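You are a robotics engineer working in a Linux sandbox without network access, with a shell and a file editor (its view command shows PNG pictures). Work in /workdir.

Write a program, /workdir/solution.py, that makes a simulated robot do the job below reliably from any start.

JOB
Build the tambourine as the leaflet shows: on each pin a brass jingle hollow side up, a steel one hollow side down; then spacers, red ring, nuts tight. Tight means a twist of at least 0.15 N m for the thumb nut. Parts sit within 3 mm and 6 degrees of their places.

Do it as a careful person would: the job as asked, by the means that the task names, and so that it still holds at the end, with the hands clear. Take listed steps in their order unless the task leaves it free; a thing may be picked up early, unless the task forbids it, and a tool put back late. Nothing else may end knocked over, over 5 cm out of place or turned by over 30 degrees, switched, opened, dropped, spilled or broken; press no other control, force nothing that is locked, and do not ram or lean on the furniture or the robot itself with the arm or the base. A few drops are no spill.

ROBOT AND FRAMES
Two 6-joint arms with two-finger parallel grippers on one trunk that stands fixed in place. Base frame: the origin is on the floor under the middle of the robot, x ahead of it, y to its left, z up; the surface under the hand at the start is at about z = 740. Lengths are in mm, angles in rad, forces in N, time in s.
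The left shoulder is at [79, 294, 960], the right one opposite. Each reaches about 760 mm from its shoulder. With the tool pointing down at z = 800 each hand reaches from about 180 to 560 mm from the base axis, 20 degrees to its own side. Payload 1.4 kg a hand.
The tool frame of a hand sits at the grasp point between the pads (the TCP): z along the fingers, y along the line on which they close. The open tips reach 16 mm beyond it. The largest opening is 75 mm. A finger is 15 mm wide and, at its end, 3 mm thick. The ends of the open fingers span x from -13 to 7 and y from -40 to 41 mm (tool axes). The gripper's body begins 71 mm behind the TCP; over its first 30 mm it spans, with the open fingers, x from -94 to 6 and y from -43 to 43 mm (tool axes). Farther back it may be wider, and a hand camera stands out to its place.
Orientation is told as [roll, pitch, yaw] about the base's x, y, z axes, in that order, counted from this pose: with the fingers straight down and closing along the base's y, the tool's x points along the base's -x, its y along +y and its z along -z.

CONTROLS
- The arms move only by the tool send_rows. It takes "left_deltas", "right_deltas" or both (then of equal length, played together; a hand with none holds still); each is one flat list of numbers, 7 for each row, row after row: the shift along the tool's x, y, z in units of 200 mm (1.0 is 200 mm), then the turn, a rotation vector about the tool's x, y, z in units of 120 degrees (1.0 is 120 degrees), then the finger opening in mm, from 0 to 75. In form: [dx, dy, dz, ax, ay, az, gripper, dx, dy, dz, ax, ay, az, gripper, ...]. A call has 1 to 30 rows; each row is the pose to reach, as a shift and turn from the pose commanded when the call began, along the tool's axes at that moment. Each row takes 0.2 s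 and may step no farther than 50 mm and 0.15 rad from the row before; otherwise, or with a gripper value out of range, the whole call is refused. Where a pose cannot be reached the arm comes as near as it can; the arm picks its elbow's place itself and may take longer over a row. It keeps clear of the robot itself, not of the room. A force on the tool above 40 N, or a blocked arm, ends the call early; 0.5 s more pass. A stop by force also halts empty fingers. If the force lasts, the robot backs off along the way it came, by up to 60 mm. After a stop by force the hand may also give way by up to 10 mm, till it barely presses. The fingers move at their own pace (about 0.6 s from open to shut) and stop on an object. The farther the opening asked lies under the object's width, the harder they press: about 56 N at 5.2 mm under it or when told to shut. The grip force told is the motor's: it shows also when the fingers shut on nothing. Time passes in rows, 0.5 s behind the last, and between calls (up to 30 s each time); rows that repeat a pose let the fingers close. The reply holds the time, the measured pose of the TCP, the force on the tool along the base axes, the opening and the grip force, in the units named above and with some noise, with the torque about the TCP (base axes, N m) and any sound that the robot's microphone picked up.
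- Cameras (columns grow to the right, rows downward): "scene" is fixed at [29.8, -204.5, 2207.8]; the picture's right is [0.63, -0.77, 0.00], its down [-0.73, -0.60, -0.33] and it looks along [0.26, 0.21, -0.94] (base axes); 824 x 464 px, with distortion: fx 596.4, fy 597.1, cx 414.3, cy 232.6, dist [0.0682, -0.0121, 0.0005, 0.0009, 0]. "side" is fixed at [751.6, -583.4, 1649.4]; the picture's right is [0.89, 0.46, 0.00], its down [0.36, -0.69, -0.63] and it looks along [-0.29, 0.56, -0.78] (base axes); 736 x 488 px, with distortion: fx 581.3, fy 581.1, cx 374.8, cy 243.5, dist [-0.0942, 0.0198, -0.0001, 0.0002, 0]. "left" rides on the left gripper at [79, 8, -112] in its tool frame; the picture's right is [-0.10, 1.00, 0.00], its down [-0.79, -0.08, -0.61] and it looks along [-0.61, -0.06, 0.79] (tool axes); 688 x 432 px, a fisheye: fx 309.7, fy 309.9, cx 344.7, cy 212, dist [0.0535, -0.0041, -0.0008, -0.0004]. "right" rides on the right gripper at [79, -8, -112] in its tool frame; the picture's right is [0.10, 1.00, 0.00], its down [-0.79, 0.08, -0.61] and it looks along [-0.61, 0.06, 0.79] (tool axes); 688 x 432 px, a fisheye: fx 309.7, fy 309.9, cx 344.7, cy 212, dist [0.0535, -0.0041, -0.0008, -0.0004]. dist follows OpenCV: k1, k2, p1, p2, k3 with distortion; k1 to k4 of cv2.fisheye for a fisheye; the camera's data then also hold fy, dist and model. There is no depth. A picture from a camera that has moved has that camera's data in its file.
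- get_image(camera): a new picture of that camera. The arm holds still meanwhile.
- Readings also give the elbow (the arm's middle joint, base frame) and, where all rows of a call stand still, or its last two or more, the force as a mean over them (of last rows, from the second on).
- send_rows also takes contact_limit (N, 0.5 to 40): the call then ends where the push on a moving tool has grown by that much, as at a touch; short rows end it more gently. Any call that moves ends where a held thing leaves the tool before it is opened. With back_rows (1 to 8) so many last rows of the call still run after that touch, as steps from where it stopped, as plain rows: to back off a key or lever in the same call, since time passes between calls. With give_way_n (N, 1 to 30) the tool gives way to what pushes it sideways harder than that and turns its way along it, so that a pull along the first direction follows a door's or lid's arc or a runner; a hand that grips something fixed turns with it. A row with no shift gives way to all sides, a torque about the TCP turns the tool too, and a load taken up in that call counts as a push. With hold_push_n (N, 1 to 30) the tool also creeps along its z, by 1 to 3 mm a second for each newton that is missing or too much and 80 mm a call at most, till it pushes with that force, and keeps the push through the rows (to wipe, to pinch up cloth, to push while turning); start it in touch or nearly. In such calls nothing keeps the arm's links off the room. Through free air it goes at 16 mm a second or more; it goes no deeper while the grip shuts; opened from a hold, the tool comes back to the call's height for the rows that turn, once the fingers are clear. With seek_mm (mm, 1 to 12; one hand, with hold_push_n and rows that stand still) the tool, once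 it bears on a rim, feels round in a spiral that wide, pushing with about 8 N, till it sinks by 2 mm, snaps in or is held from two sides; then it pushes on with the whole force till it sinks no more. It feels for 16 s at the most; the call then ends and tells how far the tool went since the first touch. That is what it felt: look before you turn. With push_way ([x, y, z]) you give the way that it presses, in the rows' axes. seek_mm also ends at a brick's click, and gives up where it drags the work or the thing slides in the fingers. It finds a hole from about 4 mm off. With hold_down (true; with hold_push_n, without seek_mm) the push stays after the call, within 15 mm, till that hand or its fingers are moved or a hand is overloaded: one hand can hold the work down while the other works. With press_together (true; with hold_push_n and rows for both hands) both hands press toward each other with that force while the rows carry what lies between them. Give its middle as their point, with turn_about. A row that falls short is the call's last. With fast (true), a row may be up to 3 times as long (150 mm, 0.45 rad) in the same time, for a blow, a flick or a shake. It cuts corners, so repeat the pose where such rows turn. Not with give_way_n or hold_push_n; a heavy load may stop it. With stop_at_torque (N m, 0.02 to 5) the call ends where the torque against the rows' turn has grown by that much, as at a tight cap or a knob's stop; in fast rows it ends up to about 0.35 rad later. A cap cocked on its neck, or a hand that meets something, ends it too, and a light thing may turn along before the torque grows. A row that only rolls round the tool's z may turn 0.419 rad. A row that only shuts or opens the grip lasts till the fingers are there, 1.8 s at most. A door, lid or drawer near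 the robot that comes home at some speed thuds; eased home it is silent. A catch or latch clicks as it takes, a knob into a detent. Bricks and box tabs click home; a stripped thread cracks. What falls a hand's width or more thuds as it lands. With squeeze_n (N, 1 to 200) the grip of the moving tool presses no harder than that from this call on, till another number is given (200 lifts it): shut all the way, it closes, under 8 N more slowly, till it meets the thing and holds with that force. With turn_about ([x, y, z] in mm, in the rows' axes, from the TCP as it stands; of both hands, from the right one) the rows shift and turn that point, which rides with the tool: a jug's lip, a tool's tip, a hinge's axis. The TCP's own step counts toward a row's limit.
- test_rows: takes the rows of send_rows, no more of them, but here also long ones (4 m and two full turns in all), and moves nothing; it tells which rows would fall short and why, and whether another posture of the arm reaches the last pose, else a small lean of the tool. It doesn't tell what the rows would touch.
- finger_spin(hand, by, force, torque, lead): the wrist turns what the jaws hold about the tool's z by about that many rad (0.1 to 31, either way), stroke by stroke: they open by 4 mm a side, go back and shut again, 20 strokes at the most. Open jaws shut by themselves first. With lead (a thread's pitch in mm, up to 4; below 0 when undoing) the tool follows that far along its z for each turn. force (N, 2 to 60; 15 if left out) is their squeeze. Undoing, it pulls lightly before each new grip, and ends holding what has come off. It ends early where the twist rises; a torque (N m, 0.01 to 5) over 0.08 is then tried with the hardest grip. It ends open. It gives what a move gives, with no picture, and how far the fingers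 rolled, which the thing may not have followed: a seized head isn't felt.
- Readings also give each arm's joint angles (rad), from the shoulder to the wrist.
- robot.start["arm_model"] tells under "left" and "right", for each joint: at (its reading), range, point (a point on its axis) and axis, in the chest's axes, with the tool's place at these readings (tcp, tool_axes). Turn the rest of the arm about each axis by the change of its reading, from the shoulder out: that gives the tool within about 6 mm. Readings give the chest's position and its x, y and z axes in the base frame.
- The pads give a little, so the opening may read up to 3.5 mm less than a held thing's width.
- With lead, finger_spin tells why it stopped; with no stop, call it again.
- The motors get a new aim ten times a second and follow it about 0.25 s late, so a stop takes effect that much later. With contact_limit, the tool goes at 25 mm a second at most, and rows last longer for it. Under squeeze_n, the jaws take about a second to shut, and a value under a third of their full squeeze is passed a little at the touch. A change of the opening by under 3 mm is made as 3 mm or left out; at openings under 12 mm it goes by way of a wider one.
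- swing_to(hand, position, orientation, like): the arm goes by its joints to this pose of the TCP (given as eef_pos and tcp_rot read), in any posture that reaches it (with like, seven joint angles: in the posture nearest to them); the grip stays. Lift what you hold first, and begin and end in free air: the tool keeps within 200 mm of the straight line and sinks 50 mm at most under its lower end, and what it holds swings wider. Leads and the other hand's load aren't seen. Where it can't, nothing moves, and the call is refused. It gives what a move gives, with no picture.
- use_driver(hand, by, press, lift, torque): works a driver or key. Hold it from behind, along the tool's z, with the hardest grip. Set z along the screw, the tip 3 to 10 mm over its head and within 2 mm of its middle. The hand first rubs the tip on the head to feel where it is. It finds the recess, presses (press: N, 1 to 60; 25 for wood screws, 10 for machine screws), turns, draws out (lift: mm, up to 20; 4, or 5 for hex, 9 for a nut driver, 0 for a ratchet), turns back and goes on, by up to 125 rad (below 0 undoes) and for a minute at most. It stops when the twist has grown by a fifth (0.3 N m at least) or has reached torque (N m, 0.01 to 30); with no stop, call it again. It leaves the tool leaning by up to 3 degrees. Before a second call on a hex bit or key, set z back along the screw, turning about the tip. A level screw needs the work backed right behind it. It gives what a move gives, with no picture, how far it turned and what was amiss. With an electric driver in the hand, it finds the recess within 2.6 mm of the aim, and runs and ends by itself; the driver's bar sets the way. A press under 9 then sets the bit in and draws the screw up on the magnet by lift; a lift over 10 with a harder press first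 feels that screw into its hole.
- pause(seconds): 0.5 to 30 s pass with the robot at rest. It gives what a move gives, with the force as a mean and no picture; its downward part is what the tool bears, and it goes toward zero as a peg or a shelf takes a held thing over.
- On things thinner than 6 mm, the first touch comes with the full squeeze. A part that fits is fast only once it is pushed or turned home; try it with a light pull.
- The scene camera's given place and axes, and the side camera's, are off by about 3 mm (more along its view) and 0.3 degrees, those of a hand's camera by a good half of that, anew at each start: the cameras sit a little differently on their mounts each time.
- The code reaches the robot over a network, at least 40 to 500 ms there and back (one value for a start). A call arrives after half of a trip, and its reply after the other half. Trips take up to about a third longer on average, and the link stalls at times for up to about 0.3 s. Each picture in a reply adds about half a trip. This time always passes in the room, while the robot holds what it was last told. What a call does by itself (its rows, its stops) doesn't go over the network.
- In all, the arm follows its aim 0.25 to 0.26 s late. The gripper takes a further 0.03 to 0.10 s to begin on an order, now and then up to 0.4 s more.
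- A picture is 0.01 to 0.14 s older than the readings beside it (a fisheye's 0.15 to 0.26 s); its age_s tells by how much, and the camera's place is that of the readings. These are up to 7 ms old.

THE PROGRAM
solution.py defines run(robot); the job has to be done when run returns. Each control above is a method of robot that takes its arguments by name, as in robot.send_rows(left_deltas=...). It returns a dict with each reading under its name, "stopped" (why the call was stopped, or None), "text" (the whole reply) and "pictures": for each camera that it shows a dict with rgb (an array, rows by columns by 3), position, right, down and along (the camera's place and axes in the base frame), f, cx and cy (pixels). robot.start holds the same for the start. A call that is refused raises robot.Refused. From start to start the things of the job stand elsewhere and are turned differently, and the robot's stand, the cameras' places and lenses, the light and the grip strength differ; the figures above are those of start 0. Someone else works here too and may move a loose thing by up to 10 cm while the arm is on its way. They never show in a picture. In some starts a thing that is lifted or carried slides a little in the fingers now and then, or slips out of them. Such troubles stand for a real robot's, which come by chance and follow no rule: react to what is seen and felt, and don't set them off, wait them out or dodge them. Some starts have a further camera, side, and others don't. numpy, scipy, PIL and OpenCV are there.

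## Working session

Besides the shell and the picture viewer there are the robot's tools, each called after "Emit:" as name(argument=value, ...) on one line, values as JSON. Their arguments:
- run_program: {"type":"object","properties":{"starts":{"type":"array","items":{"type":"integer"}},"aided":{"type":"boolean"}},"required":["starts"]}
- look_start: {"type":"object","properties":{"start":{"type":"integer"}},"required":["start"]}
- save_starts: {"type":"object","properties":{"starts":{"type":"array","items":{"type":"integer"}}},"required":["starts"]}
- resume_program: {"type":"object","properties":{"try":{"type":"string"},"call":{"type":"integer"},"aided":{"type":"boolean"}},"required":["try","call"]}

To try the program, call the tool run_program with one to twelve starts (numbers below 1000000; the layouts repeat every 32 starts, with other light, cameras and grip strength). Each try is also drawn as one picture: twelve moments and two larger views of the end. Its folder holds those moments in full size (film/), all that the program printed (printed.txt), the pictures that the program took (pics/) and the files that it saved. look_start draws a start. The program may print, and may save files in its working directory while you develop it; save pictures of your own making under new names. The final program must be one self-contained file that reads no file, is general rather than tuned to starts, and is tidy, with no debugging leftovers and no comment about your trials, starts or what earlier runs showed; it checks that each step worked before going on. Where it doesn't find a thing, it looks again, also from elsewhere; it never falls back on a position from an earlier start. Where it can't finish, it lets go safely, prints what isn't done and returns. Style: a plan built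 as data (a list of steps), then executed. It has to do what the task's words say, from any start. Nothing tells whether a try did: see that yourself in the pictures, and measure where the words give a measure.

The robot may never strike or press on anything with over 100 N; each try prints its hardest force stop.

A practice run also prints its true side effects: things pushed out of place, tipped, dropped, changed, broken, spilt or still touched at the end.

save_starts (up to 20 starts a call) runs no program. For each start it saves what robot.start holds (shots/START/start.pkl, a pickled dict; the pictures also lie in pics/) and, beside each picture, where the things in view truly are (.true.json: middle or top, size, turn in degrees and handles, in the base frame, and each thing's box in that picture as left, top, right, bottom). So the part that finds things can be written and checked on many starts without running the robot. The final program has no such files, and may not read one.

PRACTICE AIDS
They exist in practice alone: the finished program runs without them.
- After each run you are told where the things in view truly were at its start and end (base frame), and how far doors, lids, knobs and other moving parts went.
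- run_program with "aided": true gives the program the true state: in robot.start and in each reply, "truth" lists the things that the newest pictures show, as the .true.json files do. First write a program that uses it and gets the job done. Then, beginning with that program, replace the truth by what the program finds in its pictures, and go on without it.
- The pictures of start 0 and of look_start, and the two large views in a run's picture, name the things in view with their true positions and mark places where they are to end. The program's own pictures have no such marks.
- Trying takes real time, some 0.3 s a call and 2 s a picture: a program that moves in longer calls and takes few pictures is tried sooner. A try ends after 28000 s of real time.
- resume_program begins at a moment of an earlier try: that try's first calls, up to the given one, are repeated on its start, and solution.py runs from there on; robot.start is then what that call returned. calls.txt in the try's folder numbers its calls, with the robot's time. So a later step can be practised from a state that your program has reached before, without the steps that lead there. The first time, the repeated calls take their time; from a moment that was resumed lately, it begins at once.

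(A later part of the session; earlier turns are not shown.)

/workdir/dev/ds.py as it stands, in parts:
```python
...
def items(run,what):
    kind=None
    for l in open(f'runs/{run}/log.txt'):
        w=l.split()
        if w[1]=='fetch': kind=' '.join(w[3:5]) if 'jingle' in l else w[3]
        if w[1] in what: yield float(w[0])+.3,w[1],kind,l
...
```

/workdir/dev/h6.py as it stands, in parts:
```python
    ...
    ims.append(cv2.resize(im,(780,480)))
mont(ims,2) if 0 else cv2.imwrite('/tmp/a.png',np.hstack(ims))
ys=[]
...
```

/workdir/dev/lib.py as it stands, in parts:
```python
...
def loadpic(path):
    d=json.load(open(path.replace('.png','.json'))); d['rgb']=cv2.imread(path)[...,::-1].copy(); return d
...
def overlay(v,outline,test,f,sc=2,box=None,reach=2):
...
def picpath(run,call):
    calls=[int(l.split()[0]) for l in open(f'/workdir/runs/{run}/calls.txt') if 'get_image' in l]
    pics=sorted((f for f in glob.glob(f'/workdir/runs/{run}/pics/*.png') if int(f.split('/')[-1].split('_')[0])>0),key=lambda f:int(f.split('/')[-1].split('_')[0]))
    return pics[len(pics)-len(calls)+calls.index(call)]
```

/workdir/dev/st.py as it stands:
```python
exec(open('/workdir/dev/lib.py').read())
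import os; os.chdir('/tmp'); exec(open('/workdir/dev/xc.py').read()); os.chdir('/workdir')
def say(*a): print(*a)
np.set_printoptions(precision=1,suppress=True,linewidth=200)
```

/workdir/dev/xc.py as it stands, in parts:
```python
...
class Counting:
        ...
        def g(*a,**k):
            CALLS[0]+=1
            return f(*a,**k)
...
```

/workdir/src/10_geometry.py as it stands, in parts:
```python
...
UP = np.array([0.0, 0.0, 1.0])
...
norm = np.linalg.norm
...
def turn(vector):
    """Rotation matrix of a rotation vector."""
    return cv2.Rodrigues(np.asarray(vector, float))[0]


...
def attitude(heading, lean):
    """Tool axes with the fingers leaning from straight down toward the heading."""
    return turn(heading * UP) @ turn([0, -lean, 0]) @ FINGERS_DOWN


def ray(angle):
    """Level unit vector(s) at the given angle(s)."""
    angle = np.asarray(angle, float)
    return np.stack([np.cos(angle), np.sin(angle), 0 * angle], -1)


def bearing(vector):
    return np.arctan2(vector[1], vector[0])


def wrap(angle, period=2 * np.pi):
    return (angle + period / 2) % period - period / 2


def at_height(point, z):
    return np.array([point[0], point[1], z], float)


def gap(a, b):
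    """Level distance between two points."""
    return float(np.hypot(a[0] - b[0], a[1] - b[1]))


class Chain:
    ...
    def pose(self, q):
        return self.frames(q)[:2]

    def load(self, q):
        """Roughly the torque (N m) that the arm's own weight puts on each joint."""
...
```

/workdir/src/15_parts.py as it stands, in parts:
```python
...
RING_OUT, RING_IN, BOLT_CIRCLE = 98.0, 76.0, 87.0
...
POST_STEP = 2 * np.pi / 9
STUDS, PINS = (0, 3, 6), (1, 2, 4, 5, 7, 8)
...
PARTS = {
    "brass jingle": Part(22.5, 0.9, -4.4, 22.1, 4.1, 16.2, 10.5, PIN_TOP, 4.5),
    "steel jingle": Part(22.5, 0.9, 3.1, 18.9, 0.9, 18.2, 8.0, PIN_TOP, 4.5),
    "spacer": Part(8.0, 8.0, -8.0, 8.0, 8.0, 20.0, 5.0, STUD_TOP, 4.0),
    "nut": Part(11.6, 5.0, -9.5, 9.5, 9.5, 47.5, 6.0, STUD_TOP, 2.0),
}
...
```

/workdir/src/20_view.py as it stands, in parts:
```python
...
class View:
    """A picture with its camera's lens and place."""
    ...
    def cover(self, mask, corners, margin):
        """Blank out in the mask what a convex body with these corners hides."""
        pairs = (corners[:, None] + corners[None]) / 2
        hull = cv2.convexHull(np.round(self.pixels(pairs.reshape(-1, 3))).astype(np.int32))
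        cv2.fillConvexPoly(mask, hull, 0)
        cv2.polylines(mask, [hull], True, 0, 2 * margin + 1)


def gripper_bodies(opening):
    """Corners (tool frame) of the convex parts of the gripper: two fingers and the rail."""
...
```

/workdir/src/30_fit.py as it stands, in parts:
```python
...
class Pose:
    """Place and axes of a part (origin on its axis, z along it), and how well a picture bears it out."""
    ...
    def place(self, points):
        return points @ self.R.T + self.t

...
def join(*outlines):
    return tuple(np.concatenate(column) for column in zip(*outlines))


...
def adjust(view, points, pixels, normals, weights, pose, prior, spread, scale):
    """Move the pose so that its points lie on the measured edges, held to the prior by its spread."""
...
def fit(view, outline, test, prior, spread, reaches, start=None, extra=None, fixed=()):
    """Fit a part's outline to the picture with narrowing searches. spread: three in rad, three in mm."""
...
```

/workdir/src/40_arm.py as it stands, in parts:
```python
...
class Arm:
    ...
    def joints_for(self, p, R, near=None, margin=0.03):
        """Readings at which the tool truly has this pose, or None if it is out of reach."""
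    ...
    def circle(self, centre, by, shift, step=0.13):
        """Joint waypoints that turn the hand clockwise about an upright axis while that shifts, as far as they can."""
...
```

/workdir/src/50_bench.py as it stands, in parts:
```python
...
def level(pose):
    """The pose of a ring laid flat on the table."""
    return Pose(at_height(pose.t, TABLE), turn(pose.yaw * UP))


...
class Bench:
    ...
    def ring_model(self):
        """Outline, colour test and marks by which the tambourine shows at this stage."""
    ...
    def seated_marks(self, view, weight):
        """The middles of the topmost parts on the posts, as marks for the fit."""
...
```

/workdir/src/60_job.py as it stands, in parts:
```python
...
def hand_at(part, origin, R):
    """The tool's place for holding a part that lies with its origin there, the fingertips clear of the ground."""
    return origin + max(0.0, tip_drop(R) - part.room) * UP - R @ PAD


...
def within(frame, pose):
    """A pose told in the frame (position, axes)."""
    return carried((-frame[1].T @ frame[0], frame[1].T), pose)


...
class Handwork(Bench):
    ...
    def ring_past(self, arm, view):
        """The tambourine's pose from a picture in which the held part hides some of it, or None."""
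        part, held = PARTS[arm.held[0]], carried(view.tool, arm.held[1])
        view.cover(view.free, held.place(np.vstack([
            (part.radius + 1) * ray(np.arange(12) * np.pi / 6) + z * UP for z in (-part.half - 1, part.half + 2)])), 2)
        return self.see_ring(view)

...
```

```bash
cd /workdir && grep -h "left the tool" runs/031_start10[24]/log.txt | grep ADRIFT | cut -c100-520; python - <<'E'
exec(open('/workdir/dev/st.py').read())
J=load(None,'runs/031_start103/state_10.pkl'); a=J.right
o=np.array([573,-236,762.]); R=attitude(bearing(o-a.shoulder),0)
q=a.joints_for(hand_at(PARTS['steel jingle'],o,R),R); np.set_printoptions(precision=3); print(q,a.zero)
for w,way,lag in a.lags[-8:]: print(w,way,(lag*1000).round())
J=load(None,'runs/031_start103/state_11.pkl'); a=J.right; print()
for w,way,lag in a.lags:
    if norm(w[:4]-q[:4])<.15: print(w,way,(lag*1000).round())
E
```

```text
s now the measured one "_elbow: [163.1, -78.1, 1098.0]\nright joints allow a turn about the tool's z of: [2.618, -1.571]\nchest position: [-0.1, -0.1, 960.0]\nchest axes: [[1.0, 0.0, 0.0], [0.0, 1.0, 0.0], [0.0, 0.0, 1.0]]\nstopped in row 18 (right hand): the held thing left the tool; the commanded pose is now the measured one"
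 now the measured one "t_elbow: [274.2, -199.0, 1111.9]\nright joints allow a turn about the tool's z of: [1.571, -2.618]\nchest position: [-0.0, 0.1, 960.0]\nchest axes: [[1.0, 0.0, 0.0], [0.0, 1.0, 0.0], [0.0, 0.0, 1.0]]\nstopped in row 6 (right hand): the held thing left the tool; the commanded pose is now the measured one"
None [-0.001 -0.008 -0.002  0.087 -0.023 -0.   ]
[0.145 0.896 1.358 0.8   1.594 0.017] [-1.  1.  1. -1. -1.  1.] [ -9.  25.  11.  -8. -12.  11.]
[0.14  0.898 1.358 0.798 1.594 0.012] [-1.  1.  1. -1. -1.  1.] [ -8.  25.  13. -12. -10.  11.]
[ 1.064  0.507  1.869  0.607  1.595 -0.61 ] [ 1.  1.  1. -1.  1. -1.] [12. 21.  6. -5. 13. -9.]
[0.333 0.924 1.308 0.822 1.594 0.025] [-1.  1.  1. -1. -1.  1.] [-10.  25.   8. -14. -15.  10.]
[0.584 0.565 1.781 0.64  1.598 1.295] [-1.  1.  1. -1. -1.  1.] [-10.  24.   7.  -8. -14.   9.]
[-0.044  0.926  1.299  0.83   1.594  0.007] [-1.  1.  1. -1. -1.  1.] [-8. 28.  3. -9. -9. 15.]
[-0.048  0.928  1.3    0.827  1.594  0.003] [-1.  1.  1. -1. -1.  1.] [ -8.  29.   4.  -8. -11.  13.]
[ 0.768  0.834  1.311  0.852  1.594 -0.929] [ 1.  1.  1. -1.  1. -1.] [11. 26.  7. -6. 13. -9.]
Traceback (most recent call last):
  File "<stdin>", line 8, in <module>
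TypeError: 'NoneType' object is not subscriptable
```

```bash
cd /workdir && python - <<'E'
import json
d=json.load(open('shots/0/pics/'+sorted(f for f in __import__('os').listdir('shots/0/pics') if 'true' in f)[0]))
t=d if isinstance(d,list) else d.get('things',d)
seen=set()
for x in t:
    if x['name'] not in seen: print(x); seen.add(x['name'])
E
grep -n "ADRIFT" runs/031_start*/log.txt | cut -c1-170 | grep -v "torque grew" | head -20
```

```text
{'name': 'pin ring', 'centre': [399.0, 110.0, 763.0], 'size': [198.0, 195.0, 47.0], 'yaw': -120.0, 'tilt': 0, 'foot_top_z': [740.0, 787.0], 'box': [179, 44, 353, 207]}
{'name': 'top ring', 'centre': [689.0, 389.0, 745.0], 'size': [196.0, 198.0, 10.0], 'yaw': -73.0, 'tilt': 0, 'foot_top_z': [740.0, 750.0], 'box': [413, 227, 522, 301]}
{'name': 'brass jingle', 'centre': [337.0, -103.0, 761.0], 'size': [46.0, 44.0, 6.0], 'yaw': -88.0, 'tilt': 0, 'foot_top_z': [758.0, 763.0], 'box': [77, 105, 113, 146]}
{'name': 'steel jingle', 'centre': [493.0, -99.0, 761.0], 'size': [46.0, 44.0, 6.0], 'yaw': -88.0, 'tilt': 0, 'foot_top_z': [758.0, 763.0], 'box': [135, 206, 164, 231]}
{'name': 'spacer', 'centre': [245.0, 353.0, 748.0], 'size': [16.0, 16.0, 16.0], 'yaw': -161.0, 'tilt': 0, 'foot_top_z': [740.0, 756.0], 'box': [472, -35, 498, -13]}
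runs/031_start101/log.txt:454:913 ADRIFT left stopped in row 18 (left hand): the arm was blocked; the commanded pose is now the measured one "ool's z of: [0.873, -3.316]\
runs/031_start102/log.txt:122:270 ADRIFT right stopped in row 18 (right hand): the held thing left the tool; the commanded pose is now the measured one "_elbow: [163.1, -
runs/031_start104/log.txt:195:412 ADRIFT right stopped in row 6 (right hand): the held thing left the tool; the commanded pose is now the measured one "t_elbow: [274.2, -
```

```bash
cd /workdir && python - <<'E'
exec(open('/workdir/dev/st.py').read())
J=load(None,'runs/031_start103/state_11.pkl'); a=J.right; np.set_printoptions(precision=3)
for w,way,lag in a.lags[-16:]: print(w,way,(lag*1000).round(),a.pose(w)[0].round())
print(a.chain.points, a.chain.tcp, a.offset)
for r in (400,450,480,500,510,520):
  for z in (770,850):
    p=at_height(a.shoulder+r*ray(0.1),z); print(r,z,a.joints_for(p,attitude(.1,0)))
E
```

```text
[0.333 0.924 1.308 0.822 1.594 0.025] [-1.  1.  1. -1. -1.  1.] [-10.  25.   8. -14. -15.  10.] [ 477. -168.  774.]
[0.584 0.565 1.781 0.64  1.598 1.295] [-1.  1.  1. -1. -1.  1.] [-10.  24.   7.  -8. -14.   9.] [379. -61. 812.]
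[-0.044  0.926  1.299  0.83   1.594  0.007] [-1.  1.  1. -1. -1.  1.] [-8. 28.  3. -9. -9. 15.] [ 500. -323.  775.]
[-0.048  0.928  1.3    0.827  1.594  0.003] [-1.  1.  1. -1. -1.  1.] [ -8.  29.   4.  -8. -11.  13.] [ 500. -325.  774.]
[ 0.768  0.834  1.311  0.852  1.594 -0.929] [ 1.  1.  1. -1.  1. -1.] [11. 26.  7. -6. 13. -9.] [425. -25. 812.]
[ 0.216  1.215  0.736  1.099  1.596 -0.916] [ 1.  1.  1. -1.  1. -1.] [  8.  13.  -3.  -5.   1. -11.] [ 570. -234.  774.]
[ 0.208  1.229  0.715  1.106  1.596 -0.924] [ 1.  1.  1. -1.  1. -1.] [  9.  13. -14.  -6.   1. -13.] [ 572. -238.  772.]
[ 0.209  1.233  0.704  1.113  1.596 -0.924] [ 1.  1.  1. -1.  1. -1.] [  8.   8. -16.  -5.   1. -14.] [ 573. -238.  773.]
[ 0.209  1.236  0.698  1.116  1.596 -0.923] [ 1.  1.  1. -1.  1. -1.] [  9.   2. -11. -10.   3. -16.] [ 573. -237.  773.]
[0.808 1.033 0.994 0.974 1.607 1.618] [-1.  1.  1. -1. -1.  1.] [-11.  20.   7.  -9. -15.   8.] [403.  89. 798.]
[0.871 1.059 0.928 1.059 1.772 1.829] [-1.  1.  1. -1. -1.  1.] [ -9.  31.  -1.  -7. -14.  11.] [403.  91. 797.]
[0.749 0.987 1.127 0.856 1.415 1.705] [-1.  1.  1. -1. -1.  1.] [ -9.  27.   2.  -7. -15.   9.] [404.  90. 799.]
[0.872 1.062 0.923 1.062 1.772 1.828] [-1.  1.  1. -1. -1.  1.] [ -9.  20.   9. -11. -13.  12.] [402.  92. 797.]
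[0.749 0.991 1.115 0.865 1.414 1.704] [-1.  1.  1. -1. -1.  1.] [ -8.  28.  -2.  -3. -17.  11.] [404.  91. 800.]
[ 0.962  1.027  1.     0.975  1.572 -1.686] [ 1.  1.  1. -1.  1. -1.] [ 10.  34. -10.   1.  12. -14.] [406.  88. 799.]
[ 0.955  1.025  1.004  0.973  1.57  -1.687] [ 1.  1.  1. -1.  1. -1.] [12. 25. -4. -4. 15. -8.] [409.  86. 799.]
[[  59.9 -300.   919.2]
 [  79.  -294.2  960.1]
 [ 142.3 -275.  1215.7]
 [ 383.1 -202.1 1198. ]
 [ 421.  -190.6 1124. ]
 [ 383.1 -201.7 1088.7]] [ 338.9 -200.4  957.8] [23.623 -4.865 -0.88 ]
400 770 [0.118 0.793 1.578 0.685 1.594 0.018]
400 850 [0.118 0.659 1.463 0.933 1.594 0.018]
450 770 [0.116 0.975 1.228 0.852 1.594 0.016]
450 850 [0.116 0.871 1.09  1.092 1.594 0.016]
480 770 [0.115 1.117 0.948 0.988 1.594 0.015]
480 850 [0.115 1.049 0.759 1.245 1.594 0.015]
500 770 [0.115 1.253 0.677 1.123 1.594 0.014]
500 850 None
510 770 [0.115 1.372 0.436 1.244 1.594 0.014]
510 850 None
520 770 None
520 850 None
```

```bash
cd /workdir && cat > dev/k1.py <<'E'
exec(open('/workdir/dev/st.py').read())
import matplotlib; matplotlib.use('Agg'); import matplotlib.pyplot as plt
fig,ax=plt.subplots(4,2,figsize=(13,12))
for ri,r in enumerate((4,8,101,102,103,104)):
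    D={}
    for f in glob.glob(f'runs/031_start{r}/state_[0-9]*.pkl'):
        _,fr=pickle.load(open(f,'rb'))
        for s in('left','right'):
            for t in fr[2][s][2]['lags']:
                w,way,lag=t[1]; D[s,w.tobytes()]=(s=='left',w,way,lag)
    for left in (0,1):
        L=[d for d in D.values() if d[0]==left]; W=np.array([d[1] for d in L]); Y=np.array([d[2] for d in L]); G=np.array([d[3] for d in L])*1000
        for k,j in enumerate((1,2,3,0)):
            for sg,m in((1,'o'),(-1,'x')):
                s=Y[:,j]==sg; ax[k,left].plot(W[s,2],G[s,j],m,ms=3,color='C%d'%ri); ax[k,left].set_title(f'j{j} left={left}'); ax[k,left].grid(True)
plt.tight_layout(); plt.savefig('/tmp/a.png',dpi=85)
E
python dev/k1.py 2>&1 | tail -3
```

```text
    import matplotlib; matplotlib.use('Agg'); import matplotlib.pyplot as plt
    ^^^^^^^^^^^^^^^^^
ModuleNotFoundError: No module named 'matplotlib'
```

```bash
cd /workdir && cat > dev/k1.py <<'E'
exec(open('/workdir/dev/st.py').read())
A=[]
for ri,r in enumerate((4,8,101,102,103,104)):
    D={}
    for f in glob.glob(f'runs/031_start{r}/state_[0-9]*.pkl'):
        _,fr=pickle.load(open(f,'rb'))
        for s in('left','right'):
            for t in fr[2][s][2]['lags']:
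                w,way,lag=t[1]; D[s,w.tobytes()]=(r,s=='left',w,way,lag)
    A+=list(D.values())
W=np.array([d[2] for d in A]); Y=np.array([d[3] for d in A]); G=np.array([d[4] for d in A])*1000; Rn=np.array([d[0]*2+d[1] for d in A])
pickle.dump((W,Y,G,Rn),open('/tmp/lags.pkl','wb'))
for j in (1,2,3):
  for sg in (1,-1):
    out=[]
    for lo,hi in ((0,.7),(.7,.85),(.85,1),(1,1.2),(1.2,1.5),(1.5,1.8),(1.8,3)):
        s=(Y[:,j]==sg)&(W[:,2]>=lo)&(W[:,2]<hi)
        out.append('%3d %5.1f %4.1f'%(s.sum(),G[s,j].mean(),G[s,j].std()) if s.sum() else ' '*14)
    print(j,'%2d'%sg,' | '.join(out))
for r in np.unique(Rn):
    s=(Rn==r)&(W[:,2]<.9); t=(Rn==r)&(W[:,2]>1.2)
    print(r//2,r%2,s.sum(),G[s][:,1:3].mean(0) if s.any() else '',t.sum(),G[t&(Y[:,2]>0)][:,1:3].mean(0))
E
python dev/k1.py 2>&1 | tail -20
```

```text
1  1   1   2.3  0.0 |  32  24.7  6.9 |  46  26.3  5.4 |  45  24.6  4.9 |  62  23.2  3.1 |  65  20.4  3.1 | 112  17.2  3.1
1 -1   1 -20.7  0.0 |   1 -34.6  0.0 |   3 -34.8  0.2 |   1 -37.5  0.0 |                |                |               
2  1   2  -6.5  4.8 |  33  -0.6  7.9 |  49   4.9  8.7 |  46   5.4  6.8 |  52   7.8  4.3 |  65   8.5  3.8 | 112  10.1  4.0
2 -1                |                |                |                |  10 -14.2  4.0 |                |               
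3  1                |                |                |                |                |                |               
3 -1   2  -6.7  3.4 |  33  -7.4  5.0 |  49  -9.1  6.0 |  46  -7.4  5.7 |  62  -9.0  4.0 |  65  -8.9  3.8 | 112 -12.7  4.3
4 0 6 [28.8 -2. ] 21 [19.2  8.5]
4 1 4 [24.9  3.3] 15 [18.8  5.8]
8 0 9 [25.6  4.7] 17 [18.6 12. ]
8 1 0  11 [18.3 11.8]
101 0 7 [29.1  4.9] 20 [22.   8.9]
101 1 4 [13.7  4.1] 18 [18.   8.3]
102 0 1 [21.4  9.9] 14 [21.1  8.3]
102 1 1 [25.6  6.1] 13 [16.1  9. ]
103 0 12 [17.8 -7.1] 24 [23.1  8.1]
103 1 2 [ 6.4 -6.1] 62 [19.6  9.4]
104 0 4 [24.  -1.7] 13 [17.8 10.2]
104 1 1 [-34.7   6.5] 11 [17.7  9.7]
```

```bash
cd /workdir && cat > dev/k2.py <<'E'
import re,sys,glob,numpy as np
for f in sorted(glob.glob(f'runs/{sys.argv[1]}_start*/log.txt')):
    print(f); cur=''; last=None
    for l in open(f):
        w=l.split()
        if w[1]=='STEP': 
            if cur.count(':'): print(cur[:230])
            cur=' '.join(w[4:5]+w[-4:-3])+' '
        V=[[float(x) for x in g.split()] for g in re.findall(r'\[([-0-9. ]*)\]',l)] if w[1] in('dip','contact','TRUTH') else 0
        if w[1]=='TRUTH' and w[2]!='red': T=V[0]
        if w[1]=='dip': last=V[0]
        if w[1]=='contact': cur+=': %.0f/%.0f'%(last[2],V[0][2])
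    print(cur)
E
python dev/k2.py 031 | tr '\n' '|' | sed 's/runs/\nruns/g'
```

```text
runs/031_start101/log.txt|brass 1 : -8/-8|brass 2 : -9/-10|brass 4 : -10/-9|brass 5 : -10/-9|brass 7 : -9/-10|brass 8 : -8/-8|steel 1 : -6/-6|steel 2 : -1/-1: 1/2: -0/-1: -10/-10|steel 4 : -10/-10|steel 5 : -7/-6: 1/1: -8/-7|steel 7 : -8/-8|steel 8 : -2/-2: -9/-9|spacer 0 : -6/-6|spacer 3 : -6/-6|spacer 6 : -7/-7|nut 0 |
runs/031_start102/log.txt|brass 1 : 2/3: -8/-8|brass 2 : -7/-7|brass 4 : -6/-5|brass 5 : -7/-7|brass 7 : -7/-8|brass 8 |
runs/031_start103/log.txt|brass 1 : -6/-5|brass 2 : -8/-7|brass 4 : -9/-8|brass 5 : -10/-9|brass 7 : -8/-7|brass 8 : -9/-8|steel 1 : -6/-4: -5/-4: -4/-3: -2/-0: -5/-4: -1/1: -5/-3: 1/4: -3/-1|steel 1 : -5/-3: -5/-3: -5/-3: -1/1: -6/-4: -6/-4: -5/-4: -1/1: -4/-3|steel 1 : -6/-4: -6/-4: -9/-8|steel 2 : -8/-8|steel 4 : -8/-8|steel 5 : -9/-8|steel 7 : -7/-7|steel 8 : -8/-7|spacer 0 : -6/-6|spacer 3 : -8/-7|spacer 6 : -0/1: -2/-0: -1/0: -8/-8|nut 0 : -4/-2|nut 3 : -5/-4|nut 6 : -10/-9: -10/-9: -9/-8: -9/-8: -9/-8: -10/-9: -8/-6|nut 6 |
runs/031_start104/log.txt|brass 1 : -9/-7|brass 2 : -8/-7|brass 4 : -7/-6|brass 5 : -7/-7|brass 7 : -7/-7|brass 8 : -8/-9|steel 1 |
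runs/031_start4/log.txt|brass 1 : -7/-6|brass 2 : -8/-7|brass 4 : -1/0: -8/-8|brass 5 : -10/-10|brass 7 : -6/-6|brass 8 : -8/-9|steel 1 : -7/-6|steel 2 : -7/-6|steel 4 : -8/-7|steel 5 : -8/-8|steel 7 : -8/-7|steel 8 : -8/-8|spacer 0 : -6/-6|spacer 3 : -8/-8|spacer 6 : -6/-6|nut 0 : -4/-4|nut 0 : 12/12: 12/12: 13/12: 12/12: 12/12: 12/12: 12/12: 13/12: 12/12|nut 0 : 12/12: 12/12: 12/12: 12/12: 12/12: 12/12: 12/12: 13/12: 12/12|nut 0 : 12/12: 12/12: 12/12: 12/12: 12/12: 12/12: 12/12: 13/12: 12/12|nut 0 : 12/12: 12/12: 12/12: 12/12: 12/12: 12/12: 12/12: 12/12: 12/12|
runs/031_start8/log.txt|brass 1 : -9/-8|brass 2 : -7/-6|brass 4 : -0/0: -1/0: -1/0: -8/-7|brass 5 : -8/-7|brass 7 : -8/-7|brass 8 : -8/-8|steel 1 : -9/-8|steel 2 : -8/-7: -10/-8|steel 4 : -7/-7|steel 5 : 2/3: -7/-7|steel 7 : -9/-8|steel 8 : -8/-10: -3/-3: -12/-12: -12/-12: -2/-3: -10/-9: -1/-1: -1/-1: 0/0|steel 8 : 1/-0: -0/0: -1/-0: -0/0: -0/0: -0/-0: 0/1: -1/-0: 0/1|steel 8 : 1/-0: -0/0: -1/-0: -1/-1: -1/0: -1/-1: 1/1: -1/-1: 0/1|steel 8 : 1/-0: -0/-1: -0/-0: -0/-0: 1/1: -7/-7: 0/-0: -0/-0: 1/1|steel 8 : 1/0: -1/-0: -1/-1: -1/-1: 0/1: -1/-1: -0/0: -1/-1: 1/2|
```

```bash
cd /workdir && cat > dev/k3.py <<'E'
exec(open('/workdir/dev/st.py').read())
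import re
def say(*a): pass
J0={}
def cases(runs):
    for run in runs:
        for r in pickle.load(open(f'runs/{run}/records.pkl','rb')):
            if r['kind']=='red ring' or not r['a'] or not r['b'] or gap(r['a']['centre'],r['seen']['t'])>20: continue
            yield run,r
def err(r,seen,ring):
    # error of the seen offset between part and post, told as the miss at the height of contact
    b=r['b']; yaw=np.radians(b['yaw']+90); yaw=ring.yaw+wrap(yaw-ring.yaw,3*POST_STEP)
    post=at_height(b['centre'],740)+BOLT_CIRCLE*ray(yaw+r['index']*POST_STEP)
    post=at_height(b['centre'],740)+BOLT_CIRCLE*ray(ring.yaw+r['index']*POST_STEP)
    e=(seen.t-ring.post(r['index'],0))-(np.array(r['a']['centre'])-post)
    e[2]+={'brass jingle':-1.4,'steel jingle':2,'spacer':0,'nut':0}[r['kind']]
    s=seen.t-r['p']; s/=norm(s); h=ray(bearing(s)); w=np.cross(UP,h)
    return np.array([e@s,e@np.cross(s,w),e@w,np.degrees(np.arccos(-s[2]))])
if __name__=='__main__':
  R=[f'031_start{k}' for k in (4,8,101,102,103,104)]
  G={}
  for run,r in cases(R):
    e=err(r,Pose(**r['seen']),Pose(**r['ring'])); G.setdefault((run[9:],r['kind'][:5],r['arm'][0],r['index']),[]).append(np.r_[e,r['ring']['t'][2]-740])
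  for k,v in G.items():
    if k[1]=='steel' or np.mean(v,0)[3]>42: print(*k,len(v),np.mean(v,0),np.std(v,0)[:3])
E
python dev/k3.py
```

```text
4 brass r 4 2 [-3.1 -0.3 -0.  66.6 -0.9] [0.2 0.3 0.3]
4 steel r 1 1 [-2.8 -0.  -1.1 33.  -1.7] [0. 0. 0.]
4 steel r 2 1 [-2.7  0.6 -0.6 33.4 -1. ] [0. 0. 0.]
4 steel r 4 1 [-3.2 -0.5 -0.5 64.7 -1.2] [0. 0. 0.]
4 steel r 5 1 [-4.2  0.1 -0.5 36.7 -0.2] [0. 0. 0.]
4 steel r 7 1 [-2.9 -0.2  0.2 34.2 -0.9] [0. 0. 0.]
4 steel r 8 1 [-1.7  0.1  0.3 51.2 -0.6] [0. 0. 0.]
8 brass r 1 1 [-2.9 -0.9  0.7 49.4 -1. ] [0. 0. 0.]
8 steel r 1 1 [-1.  -0.3  0.8 49.6 -0.4] [0. 0. 0.]
8 steel r 2 3 [-4.8  0.  -1.4 43.8 -0.7] [0.1 0.3 0.1]
8 steel r 4 2 [-4.4 -0.7 -0.5 53.6  0.6] [0.2 0.1 0.1]
8 steel r 5 2 [-7.   0.4 -1.3 65.4 -0.7] [0.1 0.3 0. ]
8 steel r 7 1 [-0.9  0.4 -1.5 63.4 -3. ] [0. 0. 0.]
8 steel r 8 52 [ 3.6  0.7  2.4 67.7 -1.5] [1.6 0.4 1.5]
101 brass r 1 1 [-0.7 -1.   0.7 49.1 -0.8] [0. 0. 0.]
101 steel r 1 1 [-2.5 -0.   0.3 58.2 -0.9] [0. 0. 0.]
101 steel r 2 4 [-4.6  0.2 -0.7 34.  -0.9] [0.3 0.2 0.4]
101 steel r 4 1 [-4.5 -0.2 -1.1 37.   0.4] [0. 0. 0.]
101 steel r 5 4 [-4.4 -0.  -1.4 49.   0.6] [0.2 0.2 0.6]
101 steel r 7 1 [-2.7  1.3 -1.3 57.  -1.8] [0. 0. 0.]
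101 steel r 8 2 [-0.2  0.3 -0.5 59.3 -1.8] [0.1 0.3 0.2]
103 steel r 1 27 [-2.6  0.1 -0.8 31.2 -0.4] [1.2 0.9 0.9]
103 steel r 2 1 [-0.8 -1.4 -1.  34.7 -1. ] [0. 0. 0.]
103 steel r 4 1 [-2.8 -1.4 -0.1 36.8 -0.6] [0. 0. 0.]
103 steel r 5 1 [-3.6  0.9 -0.5 59.6 -0.5] [0. 0. 0.]
103 steel r 7 1 [-2.1  1.  -0.2 57.4 -0.3] [0. 0. 0.]
103 steel r 8 1 [-2.2  1.5  0.9 61.6 -0.2] [0. 0. 0.]
103 space l 6 4 [-2.5 -0.  -1.9 72.5 -0.3] [0.3 0.2 0.5]
```

```bash
cd /workdir && cat > dev/k4.py <<'E'
__name__='x'; exec(open('/workdir/dev/k3.py').read())
def view_of(run,r):
    v=View(loadpic(picpath(run,r['call']))); v.p,v.R,v.tool=r['p'],r['R'],r['tool']; p,R=v.tool
    for b in gripper_bodies(r['opening']): v.cover(v.free,b@R.T+p,5)
    return v
def bench(r):
    B=object.__new__(Handwork); B.fitted=r['fitted']; B.capped=r['capped']; B.ring=level(Pose(**r['ring'])); return B
class A: pass
def past(B,v,r):
    a=A(); a.held=r['kind'],within(v.tool,Pose(**r['seen'])); return B.ring_past(a,v)
if len(sys.argv)>1:
  L=[(run,r) for run,r in cases(['031_start8']) if r['index']==8 and r['kind'][0]=='s']
  print(np.array([err(r,Pose(**r['seen']),Pose(**r['ring']))[:3] for _,r in L[:14]]).T)
  ims=[]
  for run,r in (L[0],L[12]):
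    v=view_of(run,r); B=bench(r); ring=Pose(**r['ring']); past(B,v,r); o,t,m=B.ring_model()
    im=overlay(v,o,t,ring,3)
    for k in range(9): dot(im,v,ring.post(k,47 if k in STUDS else 34.7),3)
    for mk in B.seated_marks(v,1): cv2.circle(im,tuple((mk[1][0]*3+1).astype(int).tolist()),3,(255,0,0),-1); dot(im,v,ring.place(mk[0][0]),3,(0,255,0))
    ims.append(im[250:950,350:1750])
  cv2.imwrite('/tmp/a.png',np.vstack(ims))
E
python dev/k4.py 1
```

```text
[[ 1.5  4.6  3.4  2.2  3.1  3.2  1.8  3.   3.1  5.6  0.1  0.   4.3  4.1]
 [ 1.   1.4  1.2  0.5  1.  -0.1  0.7  0.2  0.4  0.6  1.1  1.2  0.3  0.7]
 [ 0.6  3.5  2.   1.   2.2  2.4  1.1  1.7  2.7  4.   0.2 -0.   4.6  3.6]]
```

View /tmp/a.png

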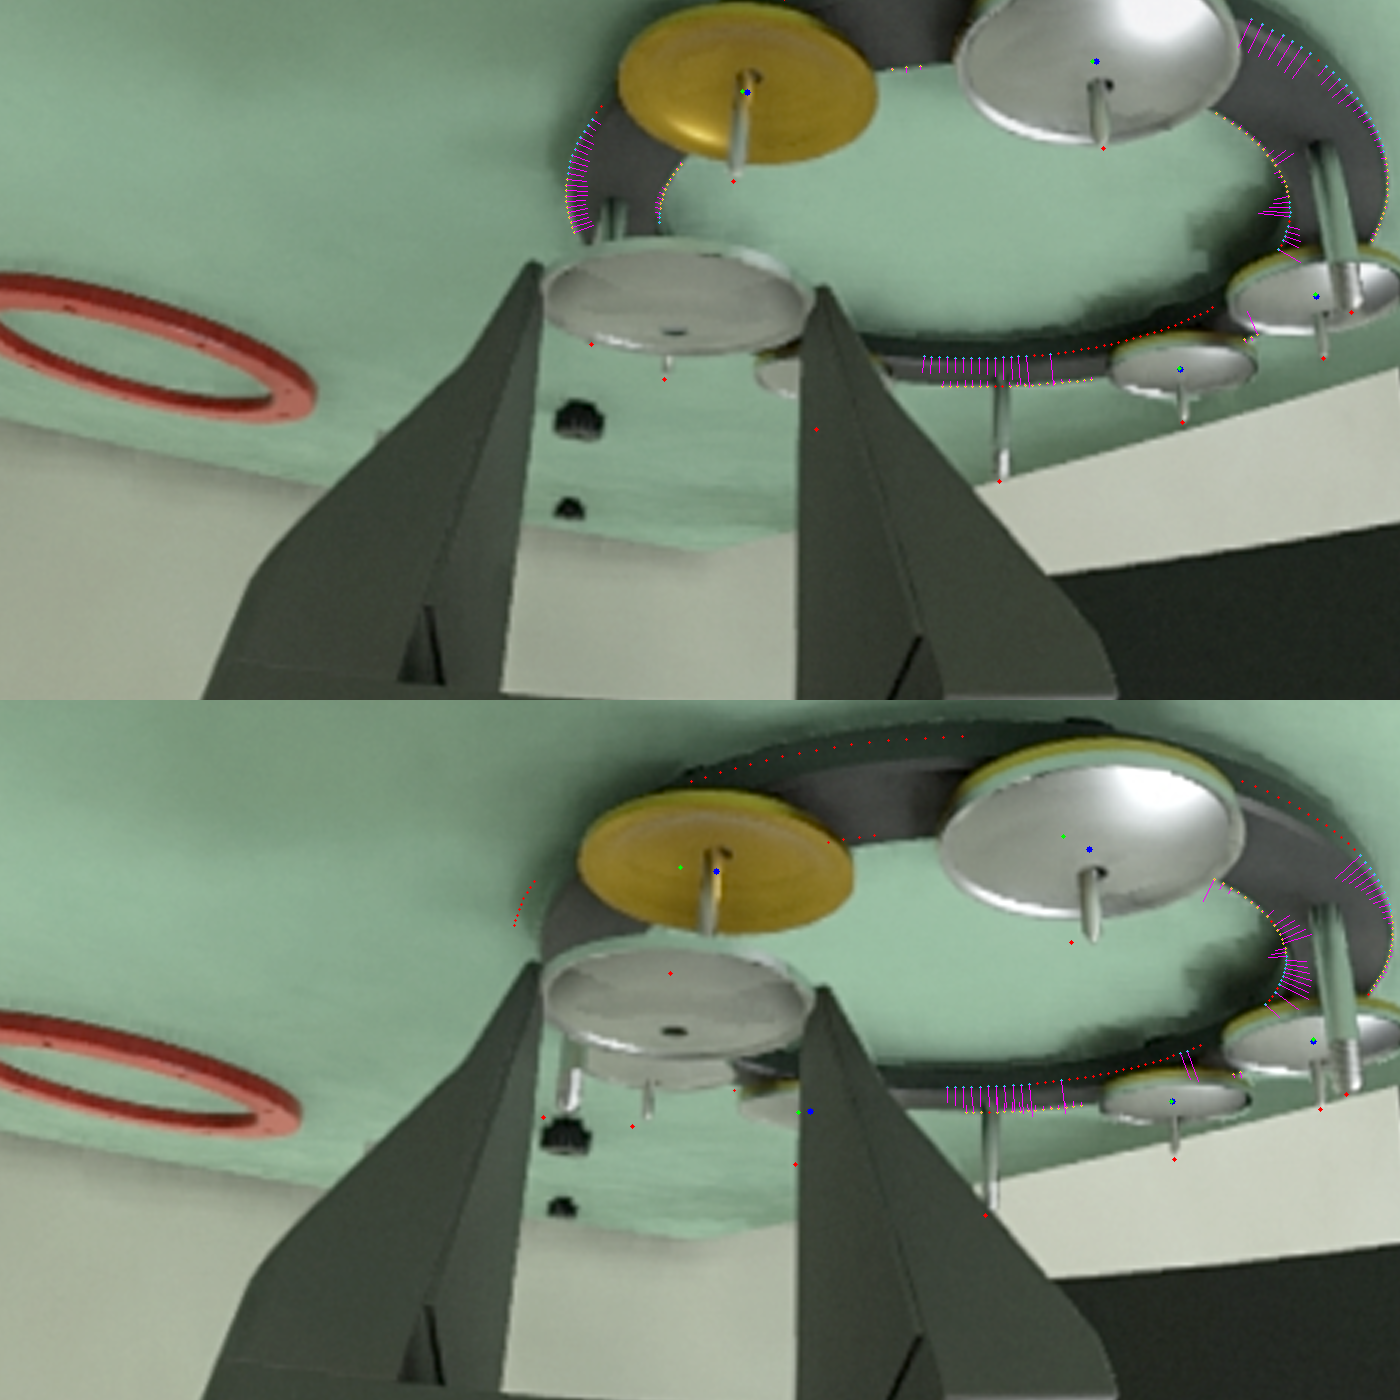

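```bash
cd /workdir && cat > dev/k5.py <<'E'
__name__='x'; a_=sys.argv if 'sys' in globals() else None
import sys; av=sys.argv[1:]; sys.argv=sys.argv[:1]
exec(open('/workdir/dev/k4.py').read())
def variant(self,view,zs,w,init,tilt=.003):
    outline,test,marks=self.ring_model()
    fixed=self.seated_marks(view,w)
    spread=[tilt,tilt,0.03,5,5,zs]
    start=adjust(view,*join(*fixed),self.ring,self.ring,np.array(spread),1.5)[0] if len(fixed)>1 and init else None
    pose=fit(view,outline,test,self.ring,spread,(5,3,2,2,2) if start and init==2 else (9,5,3,2,2),start=start,extra=marks,fixed=fixed)
    return pose
V={'old':(.8,.6,0),'init':(.8,.6,1),'init2':(.8,.6,2),'i2 z2':(2,.6,2),'i2 z2 w2':(2,2,2),'i2 z4 w.6':(4,.6,2),'i2 z2 t':(2,.6,2,.008)}
rng=np.random.default_rng(0); E={k:[] for k in V}; K=[]; cnt={}
for run,r in cases([f'031_start{k}' for k in (4,8,101,102,103,104)]):
    key=(run,r['kind'],r['index']); cnt[key]=cnt.get(key,0)+1
    if r['capped'] or cnt[key]>(12 if key==('031_start8','steel jingle',8) else 2): continue
    v=view_of(run,r); part=PARTS[r['kind']]; held=Pose(**r['seen'])
    v.cover(v.free,held.place(np.vstack([(part.radius+1)*ray(np.arange(12)*np.pi/6)+z*UP for z in(-part.half-1,part.half+2)])),2)
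    B=bench(r); B.ring=Pose(B.ring.t+[*rng.normal(0,1.5,2),0],turn(rng.normal(0,.012)*UP)@B.ring.R); K.append(r['kind'][:2])
    for k,a in V.items():
        p=variant(B,v,*a); E[k].append(np.r_[err(r,held,p),p.share,p.t[2]-740])
K=np.array(K)
pickle.dump((E,K),open('/tmp/E.pkl','wb'))
for k,e in E.items():
    e=np.array(e); print('%-10s'%k,end=' ')
    for kind in('br','st'):
      for hi in(0,1):
        s=(K==kind)&((e[:,3]>50)==hi); print(s.sum(),e[s,:3].mean(0),e[s,:3].std(0),end='|')
    print((e[:,4]<.55).sum())
E
time python dev/k5.py
```

```text
old        36 [-0.9  0.1 -0.3] [1.3 0.9 1. ]|2 [-3.2 -0.3 -0. ] [0.2 0.3 0.3]|16 [-3.3 -0.3 -0.8] [1.2 0.6 0.7]|26 [-0.7  0.5  0.3] [3.1 0.6 1.3]|0
init       36 [-0.9  0.1 -0.3] [1.3 0.9 1. ]|2 [-3.2 -0.3 -0. ] [0.2 0.3 0.3]|16 [-3.3 -0.3 -0.8] [1.2 0.6 0.7]|26 [-0.7  0.5  0.3] [3.1 0.6 1.3]|0
init2      36 [-1.   0.1 -0.3] [1.3 0.9 1. ]|2 [-3.2 -0.3 -0. ] [0.2 0.3 0.3]|16 [-3.3 -0.3 -0.8] [1.2 0.6 0.6]|26 [-0.7  0.5  0.3] [3.1 0.6 1.2]|1
i2 z2      36 [-1.1  0.1 -0.3] [1.3 0.9 1. ]|2 [-3.1 -0.3 -0.1] [0.2 0.3 0.3]|16 [-3.4 -0.3 -0.8] [1.2 0.6 0.7]|26 [-1.7  0.8 -0.5] [2.1 0.7 0.6]|0
i2 z2 w2   36 [-1.   0.1 -0.3] [1.3 0.9 1. ]|2 [-3.2 -0.3 -0. ] [0.2 0.3 0.3]|16 [-3.3 -0.3 -0.8] [1.2 0.6 0.7]|26 [-1.9  0.8 -0.6] [2.  0.7 0.6]|0
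i2 z4 w.6  36 [-1.1  0.2 -0.3] [1.3 0.9 1. ]|2 [-3.2 -0.3 -0.1] [0.3 0.3 0.3]|16 [-3.4 -0.2 -0.8] [1.2 0.6 0.7]|26 [-1.8  0.8 -0.6] [2.  0.7 0.6]|0
i2 z2 t    36 [-1.1  0.3 -0.3] [1.3 0.8 1. ]|2 [-3.1 -0.3  0.2] [0.2 0.3 0.3]|16 [-3.4 -0.2 -0.7] [1.2 0.6 0.7]|26 [-1.7  0.8 -0.5] [2.2 0.8 0.6]|0
real	0m39.217s
user	0m37.402s
sys	0m0.174s
```

```bash
cd /workdir && awk '$1>1130' runs/031_start103/log.txt | grep -E " nut |stroke|twist|STEP" | awk '{ if($2=="nut") {gsub(/[\[\]]/," "); printf "%s/%s ", $7,$3} else if($2=="stroke") printf "(s%s) ",$3; else if($2=="twist") printf "T%s ",$3; else print ""}' | cut -c1-1500; echo; awk '$1>930 && $1<1025' runs/031_start4/log.txt | cut -c1-170
```

```text
(s29) 53./0.96 (s28) 52.4/1.0 (s28) 51.7/0.95 (s28) 51.1/0.87 T0.06 T0.04 T0.04 T0.04 T0.05 T0.05 T0.04 50.4/0.96 (s28) 49.8/0.98 (s28) 49.3/0.98 (s28) 48.8/0.95 (s28) 48.1/0.99 (s28) 47.6/0.95 T0.16 T0.22 T0.31 T0.30 T0.40 T0.36 

(s24) 52.6/0.92 (s14) 52.6/0.92 (s14) 52.2/0.95 (s14) 51.8/0.9 (s14) 51.7/0.9 (s14) 51.1/0.93 (s14) 50.9/0.88 (s14) 50.7/0.85 (s14) 50.3/0.87 (s14) 50.1/0.88 (s14) 49.8/0.9 (s14) 49.5/0.87 (s14) 49.3/0.86 (s14) 49.1/0.87 (s13) 48.8/0.85 (s14) 48.9/0.82 (s14) 48.3/0.84 (s13) 48./0.74 (s13) 47.9/0.86 (s14) 47.6/0.78 (s14) 47.3/0.86 T0.23 T0.27 T0.20 T0.26 T0.23 T0.34 T0.38 T0.38 


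(s13) 54.4/0.09 46.7/0.23 48./0.22 54.4/0.09 







935   approach left [ 5.4 -2.3  2.3 -6.1  0.9 10.3] [ 0.8 -2.2  0.1]
935   around 0.98 90 [-0.1  0.9  0.6] [ 0.9 -3.1 -0.5]
940   approach left [ 0.5  0.5 -4.9  0.9  0.5 -3.2] [ 1.6 -0.1  0.6]
940   around 0.92 85 [ 0.3 -1.1 -0.3] [1.3 1.  0.9]
944   closed 22.1 [ 0.3 -1.1 11.9]
952   approach left [-0.4  0.3 -0.9  2.6 -2.  -4.4] [-0.6  0.1  0.1]
952     held 1.4 35 [ 0.2  0.2 11.8] [-2.5 -1.3]
952     ring 0.95 217 5 [-1.6 -1.1 -0.4] [-0.   0.1  0.1]
952    hover [51.6 -8.2  7.1] [ 7.7 -2.4 22.9]
954       nudge [-8.2  7.1] [-2.1 -1.5  3.1 -2.  -6.1 10. ]
956       nudge [-7.5  0. ] [ 2.3  1.1 -2.8  2.6 -7.  -0.1]
958       nudge [5.2 0. ] [ 0.2 -1.   1.8 -1.7  3.8 -0.1]
960    dip 9 [ 0.2  0.2 -4. ] [-2.   2.2  3.6]
960     ring 0.92 191 3 [-0.2 -0.1 -0.6] [-0.1  0.2 -0. ]
960    contact [ 0.4  0.2 -3.6] 1.0 36 [ 0.  -0.1  0.1] depth 0.0
964    stroke 9 [0. 0. 0.] [-1.3  0.8  0. ] [13. 11.  2.]
972   approach left [-1.1 -2.5  6.2 -0.8 -4.5 -0.2] [-1.3  0.4 -0.2]
972     ring 0.94 194 3 [ 0.2  4.2 -0.9] [-0.1  0.1  1.7]
972    nut 0.99 91 [ 0.6 -0.2 52.7] [-6.3  0.9 14.4] [335.1  32.3 739.1] yaw 15.5
977   approach left [ 0.3 -0.1  2.4 -5.2  1.4 -1.4] [ 0.4 -0.1 -0.6]
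977     ring 0.94 187 3 [-0.1  0.2 -1.2] [-0.   0.1 -0.1]
977    nut 0.99 91 [ 0.5 -0.2 52.8] [ 0.1  0.6 12.6] [335.   32.5 738.8] yaw 15.4
983    stroke 9 [ 0. -4.  0.] [-0.2  0.8  0.3] [19. 16.  7.]
995   approach left [ 1.3 -2.   3.9 -1.7 -2.3 -0.2] [-0.8 -0.6 -0. ]
995     ring 0.93 218 4 [ 3.9 -0.4  0.2] [-0.2  0.   0.2]
995    nut 0.98 90 [ 0.1  0.2 53.8] [-1.5  4.1 10.5] [338.9  32.1 740.2] yaw 15.6
1000   approach left [ 0.2  1.9 -0.1 -1.5 -2.2 -2.8] [-0.1 -0.4 -0.9]
1000     ring 0.93 220 4 [ 0.6 -0.6  0.3] [-0.2 -0.  -0.1]
1000    nut 0.96 88 [ 0.1  0.2 53.8] [-0.8  0.3 11.9] [339.4  31.5 740.3] yaw 15.4
1006    stroke 11 [-2.2 -3.3  0. ] [1.6 0.1 0.6] [-16. -11.   3.]
1020   approach left [ 1.8 -2.4  5.2 -1.9  2.1  2.5] [-0.9 -0.1 -0.3]
1020     ring 0.95 194 3 [-1.2  3.8 -0.7] [0. 0. 0.]
1020    nut 0.17 16 [ 0.1 -0.1 51.1] [-3.2  1.5 16.4] [338.2  35.2 739.3] yaw 15.4
1020    nut 0.17 16 [ 0.  -0.  48.3] [-3.3  1.6 19.1] [338.2  35.2 739.3] yaw 15.4
1020    nut 0.18 17 [ 0.2 -0.1 50.5] [-3.3  1.4 17. ] [338.2  35.2 739.3] yaw 15.4
1020    nut 0.18 17 [ 0.1 -0.1 51.1] [-3.2  1.5 16.4] [338.2  35.2 739.3] yaw 15.4
1020 TROUBLE no nut shows on stud 0
1020 STEP screw a nut tight on stud 0 1 call 451
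```

```bash
cd /workdir && cat dev/h5.py; python dev/h5.py | head -40; cat dev/h6.py | head -30
```

```text
exec(open('/workdir/dev/st.py').read())
import os
out=[]
for d in sorted(glob.glob('shots/*'),key=lambda d:int(d.split('/')[1])):
    s=pickle.load(open(d+'/start.pkl','rb')); r=[]
    for cam in ('scene','side'):
        if cam not in s['pictures']: continue
        v=View(s['pictures'][cam]); m,f,P=plan_view(v,v.colours['mat'],np.array([400,300]),740,700,4.)
        ys=[]
        for x in range(300,700,40):
            i=np.abs(P[:,0,0]-x).argmin(); j=np.where((m[i]>.5)&(f[i]>.9))[0]
            if len(j) and j.max()+3<m.shape[1] and f[i,j.max()+3]>.9: ys.append(P[i,j.max(),1])
        if len(ys)>2: r.append((round(ys[0]),round(ys[-1])))
    out.append(f"{d.split('/')[1]}:{r[:1]}")
print(' '.join(out))
J=load(None,'runs/031_start101/state_20.pkl'); a=J.left
R=J.least_lean(a,'nut',np.array([252,588,740.])); 
for pl in ([257,471,740.],[252,588,740.]):
    R=J.least_lean(a,'nut',np.array(pl)); q=a.upward(a.reach(hand_at(NUT,at_height(pl,749.5),R),R),35)[-1]; print(np.degrees(bearing(-R[:,0])),q,a.skeleton(q)[2][2:].ravel())
v=View(loadpic('runs/031_start101/pics/481_left.png')); m,f,P=plan_view(v,v.colours['mat'],np.array([300,600]),740,200,4.)
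for x in (200,300,400,480):
    i=np.abs(P[:,0,0]-x).argmin(); j=np.where((m[i]>.5)&(f[i]>.9))[0]; print(x,P[i,j.max(),1])
print(J.loose)
0:[(740, 740)] 1:[(432, 640)] 2:[(788, 788)] 3:[(684, 684)] 4:[(684, 684)] 5:[(480, 636)] 6:[(740, 740)] 7:[(696, 696)] 8:[(688, 692)] 9:[(360, 688)] 10:[(796, 796)] 11:[(636, 636)] 12:[(636, 640)] 13:[(840, 840)] 14:[(732, 732)] 15:[(684, 688)] 16:[(792, 792)] 17:[(684, 684)] 18:[(740, 744)] 19:[(744, 744)] 20:[(736, 736)] 21:[(620, 640)] 22:[(464, 580)] 23:[(636, 632)] 24:[(688, 688)] 25:[(736, 736)] 26:[(792, 796)] 27:[(744, 744)] 28:[(784, 788)] 29:[(836, 836)] 30:[(684, 684)] 31:[(684, 684)]
75.35051363922565 [-0.8  0.4  2.2  0.6  1.6  0.5] [ 139.1  379.5 1207.   267.9  512.6 1035.7  295.4  541.   961.8  267.9  512.6  926.4]
-12.431227710453438 [-0.9  0.6  1.9  0.7  1.6 -1.1] [ 163.4  421.7 1183.8  294.   578.7 1035.7  319.3  609.1  961.8  294.   578.7  926.4]
200 640.0
300 628.0
400 512.0
480 560.0
{'pin ring': [], 'red ring': [], 'brass jingle': [], 'steel jingle': [], 'spacer': [], 'nut': [array([ 309.1, -438.9,  740. ]), array([533.7, 486.2, 740. ]), array([513.9, 393.9, 740. ]), array([252.4, 587.5, 740. ]), array([256.6, 472.9, 740. ]), array([319.6, 185.7, 740. ])]}
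exec(open('/workdir/dev/st.py').read())
J=load(None,'runs/031_start101/state_20.pkl'); ims=[]
for f in ('485_side','486_scene'):
    view=View(loadpic(f'runs/031_start101/pics/{f}.png'))
    for arm in (J.left,J.right):
        side=np.sign(arm.shoulder[1]); q=arm.reach(np.array([210,420*side,960]),attitude(.5*side,0))
        p, R, joints = arm.skeleton(q)
        hand = p - 90 * R[:, 2]
        for a, b, size in ((*joints[1:3], 45), (*joints[2:4], 45), (joints[3], hand, 70),(hand, p, 55), (hand, p + R @ arm.mount[0], 30)):
            corners = size * np.array(list(itertools.product((1, -1), repeat=3)))
            view.cover(view.free, np.vstack([a + corners, b + corners]), 1)
    im=np.ascontiguousarray(gam(view.image[...,::-1])); im[view.free<.5,2]=255
    for pl,s in spot(view,'nut',MIDDLE,750,.5): cv2.circle(im,tuple(view.pixels(pl+11*UP).astype(int).tolist()),9,(255,0,0),1); print(f,pl,s)
    ims.append(cv2.resize(im,(780,480)))
mont(ims,2) if 0 else cv2.imwrite('/tmp/a.png',np.hstack(ims))
ys=[]
for d in sorted(glob.glob('shots/*'),key=lambda d:int(d.split('/')[1])):
    s=pickle.load(open(d+'/start.pkl','rb')); v=View(s['pictures']['scene'])
    ys.append((d.split('/')[1],round(max([p[1] for k in('nut','spacer') for p,_ in spot(v,k,MIDDLE,750,SURE[k]+.1) if p[0]>330]+[0]))))
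print(ys)
```

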